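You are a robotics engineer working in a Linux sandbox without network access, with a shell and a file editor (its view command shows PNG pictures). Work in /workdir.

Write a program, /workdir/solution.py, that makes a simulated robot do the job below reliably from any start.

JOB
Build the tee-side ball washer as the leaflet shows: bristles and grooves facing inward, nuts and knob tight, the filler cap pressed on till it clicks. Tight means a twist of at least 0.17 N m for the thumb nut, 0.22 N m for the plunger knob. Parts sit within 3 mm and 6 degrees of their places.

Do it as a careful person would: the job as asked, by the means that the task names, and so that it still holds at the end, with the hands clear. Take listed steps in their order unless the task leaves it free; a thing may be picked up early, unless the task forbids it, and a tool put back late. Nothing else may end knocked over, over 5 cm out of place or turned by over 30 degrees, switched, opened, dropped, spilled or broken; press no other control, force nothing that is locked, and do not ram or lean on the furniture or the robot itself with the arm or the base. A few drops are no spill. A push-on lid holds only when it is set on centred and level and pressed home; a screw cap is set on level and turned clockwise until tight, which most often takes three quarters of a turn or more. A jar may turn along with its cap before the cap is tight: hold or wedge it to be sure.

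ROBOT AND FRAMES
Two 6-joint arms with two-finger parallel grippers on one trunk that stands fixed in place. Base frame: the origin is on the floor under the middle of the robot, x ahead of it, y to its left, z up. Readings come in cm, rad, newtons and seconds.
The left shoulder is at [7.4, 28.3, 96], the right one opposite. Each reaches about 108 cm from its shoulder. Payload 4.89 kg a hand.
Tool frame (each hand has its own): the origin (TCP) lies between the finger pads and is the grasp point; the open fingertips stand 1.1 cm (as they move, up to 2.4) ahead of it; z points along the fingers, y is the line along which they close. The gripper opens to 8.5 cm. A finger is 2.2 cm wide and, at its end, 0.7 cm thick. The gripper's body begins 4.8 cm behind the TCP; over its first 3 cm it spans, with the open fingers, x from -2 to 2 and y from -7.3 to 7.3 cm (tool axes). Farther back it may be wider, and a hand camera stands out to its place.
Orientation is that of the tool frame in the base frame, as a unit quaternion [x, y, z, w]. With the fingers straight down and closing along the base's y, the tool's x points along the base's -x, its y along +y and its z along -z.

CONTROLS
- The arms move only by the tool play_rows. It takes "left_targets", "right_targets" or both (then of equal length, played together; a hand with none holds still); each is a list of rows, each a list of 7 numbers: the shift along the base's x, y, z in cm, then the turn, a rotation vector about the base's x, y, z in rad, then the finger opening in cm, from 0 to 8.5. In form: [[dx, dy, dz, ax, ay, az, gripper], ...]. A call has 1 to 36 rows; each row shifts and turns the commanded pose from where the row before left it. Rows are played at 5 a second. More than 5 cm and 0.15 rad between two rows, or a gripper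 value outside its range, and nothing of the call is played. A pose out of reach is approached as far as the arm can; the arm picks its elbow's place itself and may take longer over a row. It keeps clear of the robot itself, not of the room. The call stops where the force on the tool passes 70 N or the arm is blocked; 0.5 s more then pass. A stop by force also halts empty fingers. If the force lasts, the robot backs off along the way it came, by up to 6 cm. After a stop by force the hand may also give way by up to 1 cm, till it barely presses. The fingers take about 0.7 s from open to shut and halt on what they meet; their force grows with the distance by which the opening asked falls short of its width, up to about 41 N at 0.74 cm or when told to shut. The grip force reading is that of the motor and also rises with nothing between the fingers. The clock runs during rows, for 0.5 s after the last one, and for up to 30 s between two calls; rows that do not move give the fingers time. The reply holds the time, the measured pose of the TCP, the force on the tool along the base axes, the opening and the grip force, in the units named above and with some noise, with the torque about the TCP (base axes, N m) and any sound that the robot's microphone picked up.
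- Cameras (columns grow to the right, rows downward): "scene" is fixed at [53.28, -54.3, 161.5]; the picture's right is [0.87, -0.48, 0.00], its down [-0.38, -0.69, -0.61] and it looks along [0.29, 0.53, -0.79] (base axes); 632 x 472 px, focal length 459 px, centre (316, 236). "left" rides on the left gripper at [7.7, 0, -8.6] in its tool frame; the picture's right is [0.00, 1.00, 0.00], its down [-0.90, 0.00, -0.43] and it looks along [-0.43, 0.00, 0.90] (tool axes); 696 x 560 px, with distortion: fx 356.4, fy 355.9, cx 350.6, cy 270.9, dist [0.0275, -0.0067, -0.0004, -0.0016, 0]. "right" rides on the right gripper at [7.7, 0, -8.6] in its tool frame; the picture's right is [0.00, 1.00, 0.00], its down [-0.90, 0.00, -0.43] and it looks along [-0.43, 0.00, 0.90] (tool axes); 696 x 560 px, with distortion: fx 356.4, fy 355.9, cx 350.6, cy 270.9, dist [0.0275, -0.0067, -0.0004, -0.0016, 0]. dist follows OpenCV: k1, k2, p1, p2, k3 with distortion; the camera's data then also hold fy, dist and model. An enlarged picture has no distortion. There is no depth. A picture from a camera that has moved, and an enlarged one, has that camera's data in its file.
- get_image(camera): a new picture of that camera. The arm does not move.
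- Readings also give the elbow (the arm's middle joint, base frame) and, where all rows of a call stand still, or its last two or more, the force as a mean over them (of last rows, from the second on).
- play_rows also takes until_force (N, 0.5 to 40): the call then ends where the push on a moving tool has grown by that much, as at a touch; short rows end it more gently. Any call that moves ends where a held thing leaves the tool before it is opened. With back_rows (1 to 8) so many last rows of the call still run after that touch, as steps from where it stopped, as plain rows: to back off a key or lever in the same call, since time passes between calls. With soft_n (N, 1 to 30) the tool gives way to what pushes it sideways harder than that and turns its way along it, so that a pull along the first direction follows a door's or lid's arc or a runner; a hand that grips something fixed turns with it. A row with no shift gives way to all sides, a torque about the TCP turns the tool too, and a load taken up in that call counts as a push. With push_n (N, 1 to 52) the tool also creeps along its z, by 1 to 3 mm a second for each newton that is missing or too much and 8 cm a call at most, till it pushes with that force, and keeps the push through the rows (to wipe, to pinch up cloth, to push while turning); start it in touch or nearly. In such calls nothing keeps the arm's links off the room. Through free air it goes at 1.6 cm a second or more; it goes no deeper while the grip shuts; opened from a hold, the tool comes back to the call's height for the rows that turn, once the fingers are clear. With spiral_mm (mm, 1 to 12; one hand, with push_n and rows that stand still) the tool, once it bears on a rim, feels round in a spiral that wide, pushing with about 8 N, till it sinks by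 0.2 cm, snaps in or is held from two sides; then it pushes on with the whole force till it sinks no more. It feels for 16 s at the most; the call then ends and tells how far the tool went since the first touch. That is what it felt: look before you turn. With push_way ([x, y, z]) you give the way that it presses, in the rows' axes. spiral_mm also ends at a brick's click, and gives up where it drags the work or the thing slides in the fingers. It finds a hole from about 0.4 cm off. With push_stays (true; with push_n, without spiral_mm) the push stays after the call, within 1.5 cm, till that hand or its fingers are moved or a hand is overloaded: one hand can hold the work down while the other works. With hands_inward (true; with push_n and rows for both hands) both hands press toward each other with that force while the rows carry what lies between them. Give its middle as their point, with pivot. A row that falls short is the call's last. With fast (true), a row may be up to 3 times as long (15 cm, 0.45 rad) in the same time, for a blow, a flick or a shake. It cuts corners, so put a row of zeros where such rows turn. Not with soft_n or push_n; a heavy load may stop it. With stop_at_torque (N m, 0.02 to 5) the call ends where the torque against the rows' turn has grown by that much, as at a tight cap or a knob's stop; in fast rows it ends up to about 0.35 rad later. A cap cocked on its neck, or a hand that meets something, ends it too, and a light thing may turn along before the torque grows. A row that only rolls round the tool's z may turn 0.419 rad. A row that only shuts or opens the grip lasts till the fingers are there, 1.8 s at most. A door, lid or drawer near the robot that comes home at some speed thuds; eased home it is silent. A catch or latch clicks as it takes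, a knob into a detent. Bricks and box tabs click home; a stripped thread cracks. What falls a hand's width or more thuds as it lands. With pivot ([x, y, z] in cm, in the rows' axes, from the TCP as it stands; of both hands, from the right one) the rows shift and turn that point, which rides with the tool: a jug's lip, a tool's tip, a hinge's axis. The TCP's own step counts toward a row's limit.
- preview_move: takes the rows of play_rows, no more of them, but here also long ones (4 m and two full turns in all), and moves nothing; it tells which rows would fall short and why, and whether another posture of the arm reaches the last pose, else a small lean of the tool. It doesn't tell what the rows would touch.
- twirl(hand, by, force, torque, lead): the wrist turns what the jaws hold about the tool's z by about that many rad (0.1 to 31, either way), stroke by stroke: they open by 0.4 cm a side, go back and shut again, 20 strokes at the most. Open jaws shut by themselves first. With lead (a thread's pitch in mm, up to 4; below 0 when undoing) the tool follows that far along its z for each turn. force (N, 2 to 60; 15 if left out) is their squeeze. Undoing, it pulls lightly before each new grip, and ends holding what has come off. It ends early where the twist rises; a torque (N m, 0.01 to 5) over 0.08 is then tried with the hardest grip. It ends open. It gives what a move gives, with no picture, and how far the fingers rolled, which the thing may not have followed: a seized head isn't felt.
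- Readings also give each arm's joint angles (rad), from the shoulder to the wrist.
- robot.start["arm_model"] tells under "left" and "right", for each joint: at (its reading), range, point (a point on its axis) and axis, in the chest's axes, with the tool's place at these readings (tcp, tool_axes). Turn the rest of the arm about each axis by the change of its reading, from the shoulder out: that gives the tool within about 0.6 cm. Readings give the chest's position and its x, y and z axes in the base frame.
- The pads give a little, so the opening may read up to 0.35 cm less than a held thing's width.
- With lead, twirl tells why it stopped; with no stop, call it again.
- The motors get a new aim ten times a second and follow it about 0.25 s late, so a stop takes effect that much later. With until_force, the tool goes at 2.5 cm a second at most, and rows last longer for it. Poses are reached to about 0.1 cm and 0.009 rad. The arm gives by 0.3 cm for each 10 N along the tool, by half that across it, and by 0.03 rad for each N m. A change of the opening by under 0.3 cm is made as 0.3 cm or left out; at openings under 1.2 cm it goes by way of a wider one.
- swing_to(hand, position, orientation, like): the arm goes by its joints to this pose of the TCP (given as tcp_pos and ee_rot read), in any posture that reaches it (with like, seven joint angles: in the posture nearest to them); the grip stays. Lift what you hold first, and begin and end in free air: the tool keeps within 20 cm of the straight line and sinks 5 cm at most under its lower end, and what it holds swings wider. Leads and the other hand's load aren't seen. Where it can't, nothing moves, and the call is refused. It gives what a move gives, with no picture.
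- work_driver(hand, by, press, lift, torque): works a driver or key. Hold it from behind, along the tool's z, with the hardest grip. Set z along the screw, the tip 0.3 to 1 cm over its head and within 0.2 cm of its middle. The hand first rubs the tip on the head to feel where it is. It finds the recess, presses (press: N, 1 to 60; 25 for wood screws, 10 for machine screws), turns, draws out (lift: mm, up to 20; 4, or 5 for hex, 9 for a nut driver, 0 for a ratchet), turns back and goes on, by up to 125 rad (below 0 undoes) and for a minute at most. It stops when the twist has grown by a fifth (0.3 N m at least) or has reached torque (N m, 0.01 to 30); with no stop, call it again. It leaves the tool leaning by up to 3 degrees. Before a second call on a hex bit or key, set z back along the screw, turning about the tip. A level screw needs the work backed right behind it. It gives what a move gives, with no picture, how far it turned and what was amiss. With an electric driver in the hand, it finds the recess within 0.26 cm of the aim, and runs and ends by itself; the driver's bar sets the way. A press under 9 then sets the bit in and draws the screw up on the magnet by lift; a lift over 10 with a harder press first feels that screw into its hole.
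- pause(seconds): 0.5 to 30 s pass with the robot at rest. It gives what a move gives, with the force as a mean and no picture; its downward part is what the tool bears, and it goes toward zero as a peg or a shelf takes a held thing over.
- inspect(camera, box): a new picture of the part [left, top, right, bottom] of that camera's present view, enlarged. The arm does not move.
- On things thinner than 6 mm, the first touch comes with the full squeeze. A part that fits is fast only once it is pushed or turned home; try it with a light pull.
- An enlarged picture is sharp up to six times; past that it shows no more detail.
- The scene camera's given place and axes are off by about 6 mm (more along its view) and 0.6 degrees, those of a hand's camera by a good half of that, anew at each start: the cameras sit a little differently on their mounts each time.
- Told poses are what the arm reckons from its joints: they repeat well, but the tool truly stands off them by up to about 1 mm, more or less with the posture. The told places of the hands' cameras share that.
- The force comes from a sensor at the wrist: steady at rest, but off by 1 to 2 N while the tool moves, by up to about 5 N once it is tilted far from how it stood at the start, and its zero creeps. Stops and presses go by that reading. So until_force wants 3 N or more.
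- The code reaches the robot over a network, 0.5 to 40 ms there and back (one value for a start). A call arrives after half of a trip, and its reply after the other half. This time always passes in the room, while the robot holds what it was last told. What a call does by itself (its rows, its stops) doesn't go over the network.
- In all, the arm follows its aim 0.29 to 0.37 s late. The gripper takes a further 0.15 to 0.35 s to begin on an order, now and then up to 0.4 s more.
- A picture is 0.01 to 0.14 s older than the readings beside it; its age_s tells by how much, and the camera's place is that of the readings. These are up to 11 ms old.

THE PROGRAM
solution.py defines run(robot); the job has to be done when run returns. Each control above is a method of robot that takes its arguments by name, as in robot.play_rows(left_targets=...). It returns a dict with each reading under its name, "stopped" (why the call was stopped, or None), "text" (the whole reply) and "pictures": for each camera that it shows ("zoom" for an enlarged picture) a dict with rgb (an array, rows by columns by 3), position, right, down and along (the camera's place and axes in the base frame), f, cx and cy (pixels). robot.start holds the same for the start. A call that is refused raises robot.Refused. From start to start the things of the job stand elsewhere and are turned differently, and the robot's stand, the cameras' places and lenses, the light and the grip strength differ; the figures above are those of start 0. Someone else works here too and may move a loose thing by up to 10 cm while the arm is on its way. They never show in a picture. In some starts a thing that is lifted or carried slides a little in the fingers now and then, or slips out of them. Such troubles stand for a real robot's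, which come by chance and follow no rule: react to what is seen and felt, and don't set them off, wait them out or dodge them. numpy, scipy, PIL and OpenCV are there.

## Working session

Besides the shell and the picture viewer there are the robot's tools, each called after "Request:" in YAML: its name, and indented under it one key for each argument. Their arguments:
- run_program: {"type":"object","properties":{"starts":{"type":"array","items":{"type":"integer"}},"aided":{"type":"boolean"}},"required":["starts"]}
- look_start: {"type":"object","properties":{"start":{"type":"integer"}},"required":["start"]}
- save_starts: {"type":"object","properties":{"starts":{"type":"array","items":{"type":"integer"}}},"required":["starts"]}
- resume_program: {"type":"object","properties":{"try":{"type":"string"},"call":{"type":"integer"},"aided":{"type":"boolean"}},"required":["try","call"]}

Start 0 reads:
clock: 0.0
left_tcp_pos: [56.4, 33.67, 106.21]
left_ee_rot: [0.0, 1.0, -0.001, 0.0]
left_force: [0.0, 0.0, 0.0]
left_ft_torque: [0.0, 0.0, 0.0]
left_opening: 8.5
left_grip_force: 0.0
left_joint angles: [-0.103, 0.021, 0.0, 1.756, 1.778, 1.569, -0.103]
left_elbow: [6.99, 41.41, 138.51]
right_tcp_pos: [52.83, -18.68, 111.92]
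right_ee_rot: [0.001, 1.0, 0.001, 0.0]
right_force: [0.0, 0.0, 0.0]
right_ft_torque: [0.0, 0.0, 0.0]
right_opening: 8.5
right_grip_force: 0.1
right_joint angles: [0.202, 0.033, 0.0, 1.597, 1.632, 1.569, 0.204]
right_elbow: [7.21, -41.01, 138.5]
chest position: [0.01, -0.0, 96.02]
chest axes: [[1.0, -0.0004, 0.0], [0.0004, 1.0, 0.0], [0.0, 0.0, 1.0]]
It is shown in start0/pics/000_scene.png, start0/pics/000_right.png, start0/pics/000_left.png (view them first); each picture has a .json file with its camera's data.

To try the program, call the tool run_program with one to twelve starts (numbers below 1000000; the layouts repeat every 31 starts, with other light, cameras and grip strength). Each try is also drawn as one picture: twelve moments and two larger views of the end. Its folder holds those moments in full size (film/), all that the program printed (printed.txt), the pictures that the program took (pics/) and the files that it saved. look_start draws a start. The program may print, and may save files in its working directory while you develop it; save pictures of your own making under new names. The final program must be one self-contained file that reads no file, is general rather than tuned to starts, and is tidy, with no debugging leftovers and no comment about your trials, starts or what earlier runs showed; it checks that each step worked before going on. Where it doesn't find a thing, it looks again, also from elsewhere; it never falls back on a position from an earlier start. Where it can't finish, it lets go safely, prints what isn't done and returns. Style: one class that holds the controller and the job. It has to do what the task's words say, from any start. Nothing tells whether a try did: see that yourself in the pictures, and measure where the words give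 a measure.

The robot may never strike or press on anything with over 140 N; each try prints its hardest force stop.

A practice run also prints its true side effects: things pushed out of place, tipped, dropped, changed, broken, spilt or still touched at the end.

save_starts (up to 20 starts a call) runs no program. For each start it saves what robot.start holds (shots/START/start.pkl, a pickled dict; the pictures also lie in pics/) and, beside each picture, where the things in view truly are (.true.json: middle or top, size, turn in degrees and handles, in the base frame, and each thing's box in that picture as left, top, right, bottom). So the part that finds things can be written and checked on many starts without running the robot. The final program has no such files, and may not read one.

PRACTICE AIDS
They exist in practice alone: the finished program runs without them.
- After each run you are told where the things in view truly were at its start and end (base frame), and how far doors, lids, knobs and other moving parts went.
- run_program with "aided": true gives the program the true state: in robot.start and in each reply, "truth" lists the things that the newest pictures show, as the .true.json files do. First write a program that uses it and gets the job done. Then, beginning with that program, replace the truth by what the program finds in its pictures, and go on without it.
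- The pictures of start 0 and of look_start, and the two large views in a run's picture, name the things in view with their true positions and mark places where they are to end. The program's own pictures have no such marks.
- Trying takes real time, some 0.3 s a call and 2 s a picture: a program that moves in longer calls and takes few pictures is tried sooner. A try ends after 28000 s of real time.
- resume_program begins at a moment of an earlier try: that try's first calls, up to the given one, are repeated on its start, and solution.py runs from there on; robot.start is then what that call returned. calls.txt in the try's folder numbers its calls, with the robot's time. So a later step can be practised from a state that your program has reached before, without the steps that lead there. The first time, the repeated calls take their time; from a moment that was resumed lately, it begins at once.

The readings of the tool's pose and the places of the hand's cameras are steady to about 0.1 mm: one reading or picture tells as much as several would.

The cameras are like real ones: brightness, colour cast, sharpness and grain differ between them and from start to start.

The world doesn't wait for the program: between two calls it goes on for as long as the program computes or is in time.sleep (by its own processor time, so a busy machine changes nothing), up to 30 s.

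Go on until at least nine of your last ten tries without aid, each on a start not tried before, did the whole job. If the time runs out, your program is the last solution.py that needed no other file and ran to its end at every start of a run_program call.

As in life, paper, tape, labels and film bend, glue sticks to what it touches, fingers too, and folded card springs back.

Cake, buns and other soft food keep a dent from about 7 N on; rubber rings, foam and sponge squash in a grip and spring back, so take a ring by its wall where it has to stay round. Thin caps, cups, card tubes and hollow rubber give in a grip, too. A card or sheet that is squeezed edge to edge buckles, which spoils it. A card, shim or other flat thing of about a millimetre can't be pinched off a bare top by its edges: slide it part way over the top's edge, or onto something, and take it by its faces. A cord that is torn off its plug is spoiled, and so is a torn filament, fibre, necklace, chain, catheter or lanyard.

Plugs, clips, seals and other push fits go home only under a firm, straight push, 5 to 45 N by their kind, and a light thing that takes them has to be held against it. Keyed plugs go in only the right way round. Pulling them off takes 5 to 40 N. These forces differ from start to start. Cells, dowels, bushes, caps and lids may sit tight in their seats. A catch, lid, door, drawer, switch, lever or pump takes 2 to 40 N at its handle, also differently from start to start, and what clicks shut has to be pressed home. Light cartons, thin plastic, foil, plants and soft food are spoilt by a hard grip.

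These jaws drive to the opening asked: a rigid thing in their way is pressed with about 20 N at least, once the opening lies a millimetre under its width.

```bash
cd /workdir; ls -laR . | head -60; for f in start0/pics/*.json; do echo $f; cat $f; echo; done; nproc; free -g; python3 --version
```

```text
.:
total 16
drwxr-xr-x  4 agent agent 4096 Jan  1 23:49 .
drwxr-xr-x 22 root  root  4096 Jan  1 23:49 ..
drwxr-xr-x  2 agent agent 4096 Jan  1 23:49 pics
drwxr-xr-x  3 agent agent 4096 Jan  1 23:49 start0

./pics:
total 8
drwxr-xr-x 2 agent agent 4096 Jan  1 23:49 .
drwxr-xr-x 4 agent agent 4096 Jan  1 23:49 ..

./start0:
total 12
drwxr-xr-x 3 agent agent 4096 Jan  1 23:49 .
drwxr-xr-x 4 agent agent 4096 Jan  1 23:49 ..
drwxr-xr-x 2 agent agent 4096 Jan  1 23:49 pics

./start0/pics:
total 1412
drwxr-xr-x 2 agent agent   4096 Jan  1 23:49 .
drwxr-xr-x 3 agent agent   4096 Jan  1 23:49 ..
-rw-r--r-- 1 agent agent    273 Jan  1  1970 000_left.json
-rw-r--r-- 1 agent agent 542438 Jan  1  1970 000_left.png
-rw-r--r-- 1 agent agent    270 Jan  1  1970 000_right.json
-rw-r--r-- 1 agent agent 483165 Jan  1  1970 000_right.png
-rw-r--r-- 1 agent agent    194 Jan  1  1970 000_scene.json
-rw-r--r-- 1 agent agent 393223 Jan  1  1970 000_scene.png
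start0/pics/000_left.json
{"position": [48.82, 33.59, 114.94], "right": [0.0013, 1.0, -0.0008], "down": [0.903, -0.0008, 0.4297], "along": [0.4297, -0.0013, -0.903], "f": 356.4, "cx": 350.6, "cy": 270.9, "fy": 355.9, "dist": [0.0275, -0.0067, -0.0004, -0.0016, 0], "model": "radial", "age_s": 0.026}
start0/pics/000_right.json
{"position": [45.2, -18.61, 120.6], "right": [0.0025, 1.0, 0.0015], "down": [0.903, -0.0029, 0.4296], "along": [0.4296, 0.0003, -0.903], "f": 356.4, "cx": 350.6, "cy": 270.9, "fy": 355.9, "dist": [0.0275, -0.0067, -0.0004, -0.0016, 0], "model": "radial", "age_s": 0.035}
start0/pics/000_scene.json
{"position": [53.28, -54.3, 161.5], "right": [0.8746, -0.4848, 0.0], "down": [-0.3849, -0.6944, -0.6079], "along": [0.2947, 0.5317, -0.794], "f": 458.7, "cx": 316.0, "cy": 236.0, "age_s": 0.069}
2
               total        used        free      shared  buff/cache   available
Mem:               3           0           3           0           0           3
Swap:              0           0           0
Python 3.13.15
```

View /workdir/start0/pics/000_scene.png

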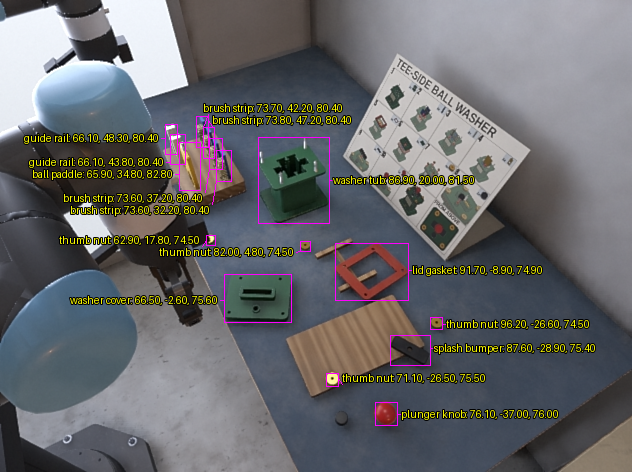

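View /workdir/start0/pics/000_right.png

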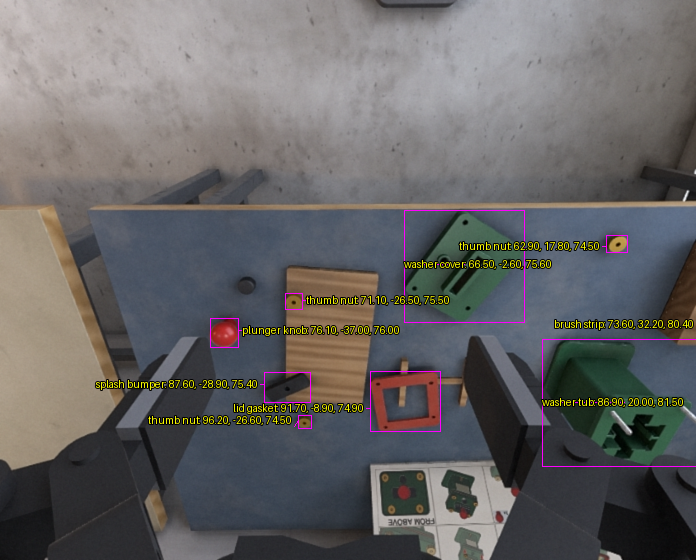

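View /workdir/start0/pics/000_left.png

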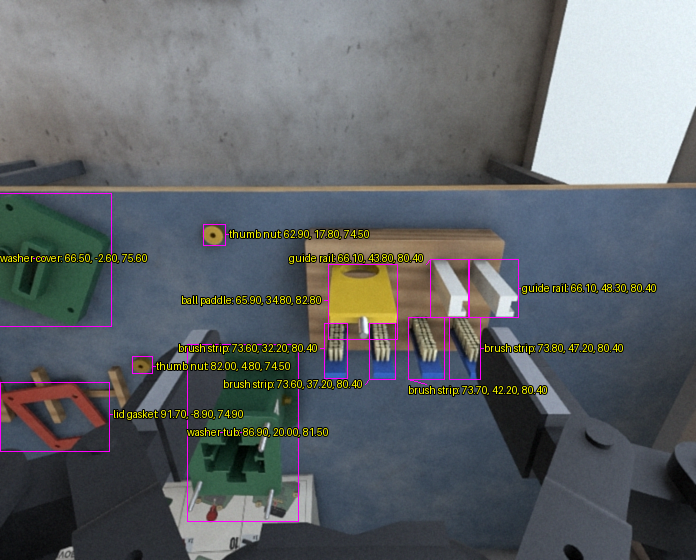

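Request:
save_starts:
  starts: [0,1,2,3,4,5,6,7,8,9,10,11]

```text
shots/0: start.pkl, pics/000_scene.true.json, pics/000_right.true.json, pics/000_left.true.json
shots/1: start.pkl, pics/000_scene.true.json, pics/000_right.true.json, pics/000_left.true.json
shots/2: start.pkl, pics/000_scene.true.json, pics/000_right.true.json, pics/000_left.true.json
shots/3: start.pkl, pics/000_scene.true.json, pics/000_right.true.json, pics/000_left.true.json
shots/4: start.pkl, pics/000_scene.true.json, pics/000_right.true.json, pics/000_left.true.json
shots/5: start.pkl, pics/000_scene.true.json, pics/000_right.true.json, pics/000_left.true.json
shots/6: start.pkl, pics/000_scene.true.json, pics/000_right.true.json, pics/000_left.true.json
shots/7: start.pkl, pics/000_scene.true.json, pics/000_right.true.json, pics/000_left.true.json
shots/8: start.pkl, pics/000_scene.true.json, pics/000_right.true.json, pics/000_left.true.json
shots/9: start.pkl, pics/000_scene.true.json, pics/000_right.true.json, pics/000_left.true.json
shots/10: start.pkl, pics/000_scene.true.json, pics/000_right.true.json, pics/000_left.true.json
shots/11: start.pkl, pics/000_scene.true.json, pics/000_right.true.json, pics/000_left.true.json
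```

```bash
cd /workdir; ls shots/0 shots/0/pics; cat shots/0/pics/000_scene.true.json; echo; python3 -c "
import pickle
d=pickle.load(open('shots/0/start.pkl','rb'))
for k,v in d.items():
    if k=='pictures':
        for c,p in v.items(): print(c,{a:(b if a!='rgb' else b.shape) for a,b in p.items()})
    else: print(k,v)
"
```

```text
shots/0:
pics
start.pkl

shots/0/pics:
000_left.json
000_left.png
000_left.true.json
000_right.json
000_right.png
000_right.true.json
000_scene.json
000_scene.png
000_scene.true.json
{"time_s": 0.0, "things": [{"name": "washer tub", "centre": [86.9, 20.0, 81.5], "size": [15.0, 12.0, 15.1], "yaw": 177.0, "tilt": 0, "foot_top_z": [74.0, 89.1], "box": [258, 137, 329, 223]}, {"name": "brush strip", "centre": [73.8, 47.2, 80.4], "size": [2.2, 2.2, 11.6], "yaw": -91.0, "tilt": 1, "foot_top_z": [74.6, 86.2], "box": [196, 116, 208, 147]}, {"name": "brush strip", "centre": [73.7, 42.2, 80.4], "size": [2.2, 2.2, 11.6], "yaw": -91.0, "tilt": 1, "foot_top_z": [74.6, 86.2], "box": [203, 127, 214, 158]}, {"name": "brush strip", "centre": [73.6, 37.2, 80.4], "size": [2.2, 2.2, 11.6], "yaw": -91.0, "tilt": 1, "foot_top_z": [74.6, 86.2], "box": [209, 138, 222, 169]}, {"name": "brush strip", "centre": [73.6, 32.2, 80.4], "size": [2.2, 2.2, 11.6], "yaw": -91.0, "tilt": 1, "foot_top_z": [74.6, 86.2], "box": [216, 150, 231, 181]}, {"name": "guide rail", "centre": [66.1, 48.3, 80.4], "size": [1.6, 2.2, 11.6], "yaw": -91.0, "tilt": 0, "foot_top_z": [74.6, 86.2], "box": [165, 124, 177, 154]}, {"name": "guide rail", "centre": [66.1, 43.8, 80.4], "size": [1.6, 2.2, 11.6], "yaw": -91.0, "tilt": 0, "foot_top_z": [74.6, 86.2], "box": [170, 134, 185, 164]}, {"name": "ball paddle", "centre": [65.9, 34.8, 82.8], "size": [6.0, 1.0, 16.3], "yaw": -91.0, "tilt": 0, "foot_top_z":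 [74.6, 90.9], "box": [179, 142, 200, 190]}, {"name": "lid gasket", "centre": [91.7, -8.9, 74.9], "size": [13.6, 10.9, 0.4], "yaw": 9.0, "tilt": 6, "foot_top_z": [74.0, 75.8], "box": [335, 243, 408, 300]}, {"name": "washer cover", "centre": [66.5, -2.6, 75.6], "size": [13.6, 10.9, 3.2], "yaw": -31.0, "tilt": 0, "foot_top_z": [74.0, 77.2], "box": [224, 274, 291, 322]}, {"name": "splash bumper", "centre": [87.6, -28.9, 75.4], "size": [7.6, 2.8, 0.9], "yaw": -62.0, "tilt": 0, "foot_top_z": [75.0, 75.9], "box": [390, 335, 430, 365]}, {"name": "thumb nut", "centre": [82.0, 4.8, 74.5], "size": [2.3, 2.3, 1.1], "yaw": -100.0, "tilt": 0, "foot_top_z": [74.0, 75.1], "box": [300, 241, 310, 251]}, {"name": "thumb nut", "centre": [96.2, -26.6, 74.5], "size": [2.3, 2.3, 1.1], "yaw": -97.0, "tilt": 0, "foot_top_z": [74.0, 75.1], "box": [430, 317, 442, 329]}, {"name": "thumb nut", "centre": [62.9, 17.8, 74.5], "size": [2.3, 2.3, 1.1], "yaw": -54.0, "tilt": 0, "foot_top_z": [74.0, 75.1], "box": [206, 235, 215, 245]}, {"name": "thumb nut", "centre": [71.1, -26.5, 75.5], "size": [2.3, 2.3, 1.1], "yaw": -78.0, "tilt": 0, "foot_top_z": [75.0, 76.1], "box": [326, 373, 338, 386]}, {"name": "plunger knob", "centre": [76.1, -37.0, 76.0], "size": [3.9, 3.9, 4.1], "yaw": -62.0, "tilt": 0, "foot_top_z": [74.0, 78.1], "box": [375, 402, 397, 425]}]}
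stopped None
text clock: 0.0
left_tcp_pos: [56.4, 33.67, 106.21]
left_ee_rot: [0.0, 1.0, -0.001, 0.0]
left_force: [0.0, 0.0, 0.0]
left_ft_torque: [0.0, 0.0, 0.0]
left_opening: 8.5
left_grip_force: 0.0
left_joint angles: [-0.103, 0.021, 0.0, 1.756, 1.778, 1.569, -0.103]
left_elbow: [6.99, 41.41, 138.51]
right_tcp_pos: [52.83, -18.68, 111.92]
right_ee_rot: [0.001, 1.0, 0.001, 0.0]
right_force: [0.0, 0.0, 0.0]
right_ft_torque: [0.0, 0.0, 0.0]
right_opening: 8.5
right_grip_force: 0.1
right_joint angles: [0.202, 0.033, 0.0, 1.597, 1.632, 1.569, 0.204]
right_elbow: [7.21, -41.01, 138.5]
chest position: [0.01, -0.0, 96.02]
chest axes: [[1.0, -0.0004, 0.0], [0.0004, 1.0, 0.0], [0.0, 0.0, 1.0]]
clock 0.0
left_tcp_pos [56.4, 33.67, 106.21]
left_ee_rot [0.0, 1.0, -0.001, 0.0]
left_force [0.0, 0.0, 0.0]
left_ft_torque [0.0, 0.0, 0.0]
left_opening 8.5
left_grip_force 0.0
left_joint angles [-0.103, 0.021, 0.0, 1.756, 1.778, 1.569, -0.103]
left_elbow [6.99, 41.41, 138.51]
right_tcp_pos [52.83, -18.68, 111.92]
right_ee_rot [0.001, 1.0, 0.001, 0.0]
right_force [0.0, 0.0, 0.0]
right_ft_torque [0.0, 0.0, 0.0]
right_opening 8.5
right_grip_force 0.1
right_joint angles [0.202, 0.033, 0.0, 1.597, 1.632, 1.569, 0.204]
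right_elbow [7.21, -41.01, 138.5]
chest position [0.01, -0.0, 96.02]
chest axes [[1.0, -0.0004, 0.0], [0.0004, 1.0, 0.0], [0.0, 0.0, 1.0]]
scene {'position': array([ 53.28, -54.3 , 161.5 ]), 'right': array([ 0.8746, -0.4848,  0.    ]), 'down': array([-0.3849, -0.6944, -0.6079]), 'along': array([ 0.2947,  0.5317, -0.794 ]), 'f': 458.7, 'cx': 316.0, 'cy': 236.0, 'age_s': 0.069, 'rgb': (472, 632, 3)}
right {'position': array([ 45.2 , -18.61, 120.6 ]), 'right': array([0.0025, 1.    , 0.0015]), 'down': array([ 0.903 , -0.0029,  0.4296]), 'along': array([ 4.296e-01,  3.000e-04, -9.030e-01]), 'f': 356.4, 'cx': 350.6, 'cy': 270.9, 'fy': 355.9, 'dist': array([ 0.0275, -0.0067, -0.0004, -0.0016,  0.    ]), 'model': 'radial', 'age_s': 0.035, 'rgb': (560, 696, 3)}
left {'position': array([ 48.82,  33.59, 114.94]), 'right': array([ 1.3e-03,  1.0e+00, -8.0e-04]), 'down': array([ 9.030e-01, -8.000e-04,  4.297e-01]), 'along': array([ 0.4297, -0.0013, -0.903 ]), 'f': 356.4, 'cx': 350.6, 'cy': 270.9, 'fy': 355.9, 'dist': array([ 0.0275, -0.0067, -0.0004, -0.0016,  0.    ]), 'model': 'radial', 'age_s': 0.026, 'rgb': (560, 696, 3)}
arm_model {'left': {'at': [-0.1028, 0.02147, 0.0, 1.7565, 1.77797, 1.56992, -0.10297], 'range': [[-2.96706, 2.96706], [-1.65806, 1.95477], [0.0, 0.0], [0.03491, 2.86234], [-1.15192, 4.76475], [-2.96706, 2.96706], [-3.05433, 3.05433]], 'point': [[6.0, 42.0, 0.0], [7.42, 28.27, 0.0], [7.42, 28.27, 0.0], [6.98, 41.4, 42.49], [45.14, 45.34, 34.42], [46.44, 32.7, 34.42], [56.39, 33.72, 24.42]], 'axis': [[0.0, 0.0, -1.0], [-0.1027, 0.9947, 0.0], [0.0, 0.0, 0.0], [-0.1027, 0.9947, 0.0], [0.1027, -0.9947, 0.0], [0.9947, 0.1027, -0.0001], [0.0, 0.0009, 1.0]], 'slides': [False, False, False, False, False, False, False], 'tcp': [56.39, 33.71, 10.22], 'tool_axes': [[-1.0, 0.0001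, 0.0], [0.0001, 1.0, -0.0009], [0.0, -0.0009, -1.0]]}, 'right': {'at': [0.20281, 0.03368, 0.0, 1.59767, 1.63188, 1.56957, 0.20368], 'range': [[-2.96706, 2.96706], [-1.65806, 1.95477], [0.0, 0.0], [0.03491, 2.86234], [-1.15192, 4.76475], [-2.96706, 2.96706], [-3.05433, 3.05433]], 'point': [[6.0, -42.0, 0.0], [3.22, -28.48, 0.0], [3.22, -28.48, 0.0], [7.26, -41.03, 42.48], [45.59, -33.15, 40.1], [43.03, -20.71, 40.1], [52.83, -18.68, 30.11]], 'axis': [[0.0, 0.0, 1.0], [-0.2014, 0.9795, 0.0], [0.0, 0.0, 0.0], [-0.2014, 0.9795, 0.0], [0.2014, -0.9795, 0.0], [-0.9795, -0.2014, -0.0006], [0.0004, 0.0014, -1.0]], 'slides': [False, False, False, False, False, False, False], 'tcp': [52.84, -18.66, 15.91], 'tool_axes': [[-1.0, 0.0009, -0.0003], [0.0009, 1.0, 0.0014], [0.0004, 0.0014, -1.0]]}}
```

Request:
save_starts:
  starts: [12,13,14,15,16,17,18,19,20,21,22,23,24,25,26,27,28,29,30]

```text
shots/12: start.pkl, pics/000_scene.true.json, pics/000_right.true.json, pics/000_left.true.json
shots/13: start.pkl, pics/000_scene.true.json, pics/000_right.true.json, pics/000_left.true.json
shots/14: start.pkl, pics/000_scene.true.json, pics/000_right.true.json, pics/000_left.true.json
shots/15: start.pkl, pics/000_scene.true.json, pics/000_right.true.json, pics/000_left.true.json
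shots/16: start.pkl, pics/000_scene.true.json, pics/000_right.true.json, pics/000_left.true.json
shots/17: start.pkl, pics/000_scene.true.json, pics/000_right.true.json, pics/000_left.true.json
shots/18: start.pkl, pics/000_scene.true.json, pics/000_right.true.json, pics/000_left.true.json
shots/19: start.pkl, pics/000_scene.true.json, pics/000_right.true.json, pics/000_left.true.json
shots/20: start.pkl, pics/000_scene.true.json, pics/000_right.true.json, pics/000_left.true.json
shots/21: start.pkl, pics/000_scene.true.json, pics/000_right.true.json, pics/000_left.true.json
shots/22: start.pkl, pics/000_scene.true.json, pics/000_right.true.json, pics/000_left.true.json
shots/23: start.pkl, pics/000_scene.true.json, pics/000_right.true.json, pics/000_left.true.json
shots/24: start.pkl, pics/000_scene.true.json, pics/000_right.true.json, pics/000_left.true.json
shots/25: start.pkl, pics/000_scene.true.json, pics/000_right.true.json, pics/000_left.true.json
shots/26: start.pkl, pics/000_scene.true.json, pics/000_right.true.json, pics/000_left.true.json
shots/27: start.pkl, pics/000_scene.true.json, pics/000_right.true.json, pics/000_left.true.json
shots/28: start.pkl, pics/000_scene.true.json, pics/000_right.true.json, pics/000_left.true.json
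shots/29: start.pkl, pics/000_scene.true.json, pics/000_right.true.json, pics/000_left.true.json
shots/30: start.pkl, pics/000_scene.true.json, pics/000_right.true.json, pics/000_left.true.json
```

```bash
cd /workdir; mkdir -p dev; cat > dev/mont.py <<'E'
import pickle,sys,cv2,numpy as np
def mont(ims,cols,name,scale=1):
    ims=[cv2.resize(i,None,fx=scale,fy=scale,interpolation=cv2.INTER_AREA if scale<1 else cv2.INTER_CUBIC) for i in ims]
    h=max(i.shape[0] for i in ims);w=max(i.shape[1] for i in ims)
    rows=(len(ims)+cols-1)//cols
    M=np.zeros((rows*h,cols*w,3),np.uint8)
    for k,i in enumerate(ims):
        M[(k//cols)*h:(k//cols)*h+i.shape[0],(k%cols)*w:(k%cols)*w+i.shape[1]]=i
    cv2.imwrite(name,M)
if __name__=='__main__':
    for g in range(3):
        ims=[]
        for s in range(g*12,min(31,g*12+12)):
            d=pickle.load(open(f'shots/{s}/start.pkl','rb'))
            im=d['pictures']['scene']['rgb'][:,:,::-1].copy()
            cv2.putText(im,str(s),(10,30),0,1,(0,255,255),2)
            ims.append(im)
        mont(ims,4,f'dev/m{g}.png',0.8)
E
python3 dev/mont.py
python3 - <<'E'
import json,pickle
for s in range(31):
    th={}
    d=pickle.load(open(f'/workdir/shots/{s}/start.pkl','rb'))
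    seen=[]
    for c in ['scene','left','right']:
        for t in json.load(open(f'/workdir/shots/{s}/pics/000_{c}.true.json'))['things']:
            k=(t['name'],tuple(t['centre']))
            if k not in [x[0] for x in seen]: seen.append((k,t))
    print(s,len(seen),d['pictures']['scene']['position'],d['left_tcp_pos'],d['right_tcp_pos'],d['chest position'])
    for k,t in seen:
        if t['name'] in('washer tub','ball paddle','lid gasket','washer cover','splash bumper','plunger knob') or s<0:
            print('    ',t['name'],t['centre'],t['size'],t['yaw'],t['tilt'],t['foot_top_z']) if s<6 else None
E
```

```text
0 16 [ 53.28 -54.3  161.5 ] [56.4, 33.67, 106.21] [52.83, -18.68, 111.92] [0.01, -0.0, 96.02]
     washer tub [86.9, 20.0, 81.5] [15.0, 12.0, 15.1] 177.0 0 [74.0, 89.1]
     ball paddle [65.9, 34.8, 82.8] [6.0, 1.0, 16.3] -91.0 0 [74.6, 90.9]
     lid gasket [91.7, -8.9, 74.9] [13.6, 10.9, 0.4] 9.0 6 [74.0, 75.8]
     washer cover [66.5, -2.6, 75.6] [13.6, 10.9, 3.2] -31.0 0 [74.0, 77.2]
     splash bumper [87.6, -28.9, 75.4] [7.6, 2.8, 0.9] -62.0 0 [75.0, 75.9]
     plunger knob [76.1, -37.0, 76.0] [3.9, 3.9, 4.1] -62.0 0 [74.0, 78.1]
1 16 [ 45.27 -59.71 161.75] [56.64, 32.6, 110.22] [54.37, -13.78, 103.94] [-0.01, -0.0, 96.0]
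     washer tub [71.4, 12.2, 81.5] [15.0, 12.0, 15.1] 133.0 0 [74.0, 89.1]
     ball paddle [79.4, 33.2, 82.8] [6.0, 1.0, 16.3] -56.0 0 [74.6, 90.9]
     lid gasket [84.1, -16.2, 75.3] [13.6, 10.9, 0.4] -96.0 8 [73.9, 76.6]
     washer cover [66.2, -9.3, 75.6] [13.6, 10.9, 3.2] -94.0 0 [74.0, 77.2]
     splash bumper [100.4, -30.9, 74.4] [7.6, 2.8, 0.9] 101.0 0 [74.0, 74.9]
     plunger knob [88.6, -31.0, 77.0] [3.9, 3.9, 4.1] 87.0 0 [75.0, 79.1]
2 16 [ 53.38 -51.7  170.8 ] [60.53, 33.88, 112.62] [51.97, -21.0, 108.18] [-0.01, -0.01, 96.0]
     washer tub [88.1, 13.6, 81.5] [15.0, 12.0, 15.1] 15.0 0 [74.0, 89.1]
     ball paddle [71.1, 31.2, 82.8] [6.0, 1.0, 16.3] -91.0 0 [74.6, 90.9]
     lid gasket [95.7, -9.8, 75.4] [13.6, 10.9, 0.4] -95.0 0 [75.2, 75.6]
     washer cover [74.8, -7.3, 75.6] [13.6, 10.9, 3.2] -139.0 0 [74.0, 77.2]
     splash bumper [86.8, -23.9, 75.4] [7.6, 2.8, 0.9] 164.0 0 [75.0, 75.9]
     plunger knob [101.7, 7.1, 76.0] [3.9, 3.9, 4.1] 12.0 0 [74.0, 78.1]
3 16 [ 49.19 -61.96 164.92] [56.69, 24.0, 113.23] [51.87, -21.24, 108.97] [0.01, 0.01, 96.01]
     washer tub [73.6, 5.6, 81.5] [15.0, 12.0, 15.1] 124.0 0 [74.0, 89.1]
     ball paddle [76.8, 30.5, 82.8] [6.0, 1.0, 16.3] -122.0 0 [74.6, 90.9]
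     lid gasket [94.4, -8.4, 74.9] [13.6, 10.9, 0.4] 6.0 6 [74.0, 75.8]
     washer cover [70.5, -14.4, 75.6] [13.6, 10.9, 3.2] -78.0 0 [74.0, 77.2]
     splash bumper [80.4, -46.2, 74.4] [7.6, 2.8, 0.9] -116.0 0 [74.0, 74.9]
     plunger knob [65.8, -39.8, 76.0] [3.9, 3.9, 4.1] 59.0 0 [74.0, 78.1]
4 16 [ 47.03   7.23 184.15] [60.81, 40.78, 104.96] [53.23, -17.56, 112.55] [0.0, -0.02, 96.01]
     washer tub [85.0, 19.5, 81.5] [15.0, 12.0, 15.1] 97.0 0 [74.0, 89.1]
     ball paddle [77.9, 37.9, 82.8] [6.0, 1.0, 16.3] -85.0 0 [74.6, 90.9]
     lid gasket [92.5, -3.1, 74.9] [13.6, 10.9, 0.4] 0.0 6 [74.0, 75.9]
     washer cover [68.6, 4.4, 75.6] [13.6, 10.9, 3.2] -170.0 0 [74.0, 77.2]
     splash bumper [79.5, -7.4, 74.4] [7.6, 2.8, 0.9] 178.0 0 [74.0, 74.9]
     plunger knob [88.6, -15.8, 77.0] [3.9, 3.9, 4.1] -54.0 0 [75.0, 79.1]
5 16 [ 39.16 -65.96 168.77] [39.27, 61.37, 109.01] [53.13, -17.78, 109.92] [-0.03, -0.03, 96.01]
     washer tub [86.6, 8.2, 81.5] [15.0, 12.0, 15.1] -23.0 0 [74.0, 89.1]
     ball paddle [85.6, 26.7, 82.8] [6.0, 1.0, 16.3] -103.0 0 [74.6, 90.9]
     lid gasket [91.9, -8.5, 74.9] [13.6, 10.9, 0.4] 5.0 6 [74.0, 75.8]
     washer cover [73.3, -11.2, 75.6] [13.6, 10.9, 3.2] 97.0 0 [74.0, 77.2]
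     splash bumper [68.2, -39.2, 75.2] [7.6, 2.8, 0.9] 57.0 12 [74.0, 76.5]
     plunger knob [80.8, -43.9, 76.0] [3.9, 3.9, 4.1] 35.0 0 [74.0, 78.1]
6 16 [ 58.55 -66.88 167.46] [60.43, 26.07, 109.42] [67.02, -37.25, 103.17] [0.01, -0.01, 96.02]
7 16 [ 50.96  67.85 162.94] [50.71, 23.83, 112.95] [53.72, -16.13, 112.72] [0.02, -0.02, 95.99]
8 16 [ 67.18  37.23 168.76] [61.64, 20.51, 112.53] [64.58, -32.96, 111.78] [-0.0, -0.01, 96.02]
9 16 [ 53.17 -63.76 157.66] [55.99, 33.88, 107.71] [52.44, -19.79, 111.64] [0.01, 0.01, 96.01]
10 16 [ 56.51  62.52 166.02] [54.53, 29.9, 107.32] [58.48, -24.54, 110.48] [-0.0, 0.02, 95.99]
11 16 [ 38.88 -69.95 147.74] [61.78, 27.52, 104.03] [53.71, -15.93, 108.75] [-0.0, 0.01, 95.99]
12 16 [ 47.39 -57.75 166.38] [63.63, 24.68, 110.03] [51.66, -21.78, 110.67] [-0.0, 0.0, 95.99]
13 16 [  31.96 -118.84  212.41] [50.95, 23.31, 111.06] [66.44, -31.41, 103.91] [0.0, -0.0, 96.0]
14 16 [ 53.16 -72.05 161.71] [68.77, 25.95, 104.14] [55.72, -28.96, 110.01] [0.01, 0.01, 95.99]
15 16 [ 19.31  70.42 143.85] [56.21, 44.2, 112.49] [63.33, -17.08, 103.08] [-0.0, -0.01, 95.99]
16 16 [ 54.49 -61.49 167.39] [57.84, 20.29, 113.38] [53.27, -17.37, 106.7] [-0.01, -0.0, 96.01]
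17 16 [  24.76 -102.37  160.32] [59.46, 36.88, 106.43] [58.01, -14.92, 112.73] [0.0, 0.01, 96.0]
18 16 [ 43.68 -64.1  159.41] [59.51, 24.43, 102.89] [52.52, -19.4, 111.21] [0.02, -0.01, 96.01]
19 16 [ 37.53  56.76 159.81] [49.55, 26.25, 108.65] [53.29, -17.47, 107.39] [-0.02, 0.01, 96.01]
20 16 [ 54.57  57.79 163.63] [61.39, 33.54, 107.28] [55.05, -22.11, 110.44] [-0.01, -0.01, 96.02]
21 16 [ 49.65 -67.96 139.97] [54.96, 27.17, 112.21] [52.97, -18.38, 112.69] [-0.01, 0.02, 95.99]
22 16 [ 55.58 -64.53 164.92] [65.51, 32.47, 106.56] [57.92, -31.66, 109.93] [-0.0, -0.0, 95.99]
23 16 [ 32.55  64.47 177.24] [39.71, 61.08, 104.47] [66.07, -34.32, 109.92] [0.01, -0.0, 95.99]
24 16 [ 12.03 -66.94 123.33] [59.33, 20.99, 106.96] [59.85, -25.85, 113.17] [-0.01, 0.02, 96.0]
25 16 [ 56.27  52.12 170.7 ] [59.22, 40.88, 105.44] [53.19, -17.71, 112.74] [-0.01, -0.02, 96.0]
26 16 [ 48.11  44.42 191.7 ] [39.68, 61.65, 103.85] [57.71, -21.81, 111.29] [-0.0, -0.01, 96.0]
27 16 [ 49.56  49.71 167.18] [59.47, 32.5, 109.32] [61.84, -26.8, 111.42] [0.0, -0.01, 96.0]
28 16 [ 49.37  -4.64 185.04] [52.99, 39.87, 111.13] [54.49, -13.15, 108.29] [0.01, 0.0, 96.0]
29 16 [ 48.64 -79.55 139.02] [69.15, 32.87, 103.98] [55.16, -24.5, 102.8] [0.0, -0.0, 96.01]
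30 16 [ 53.45 -55.65 169.28] [55.38, 31.72, 108.5] [56.51, -19.88, 104.04] [-0.02, 0.01, 96.0]
```

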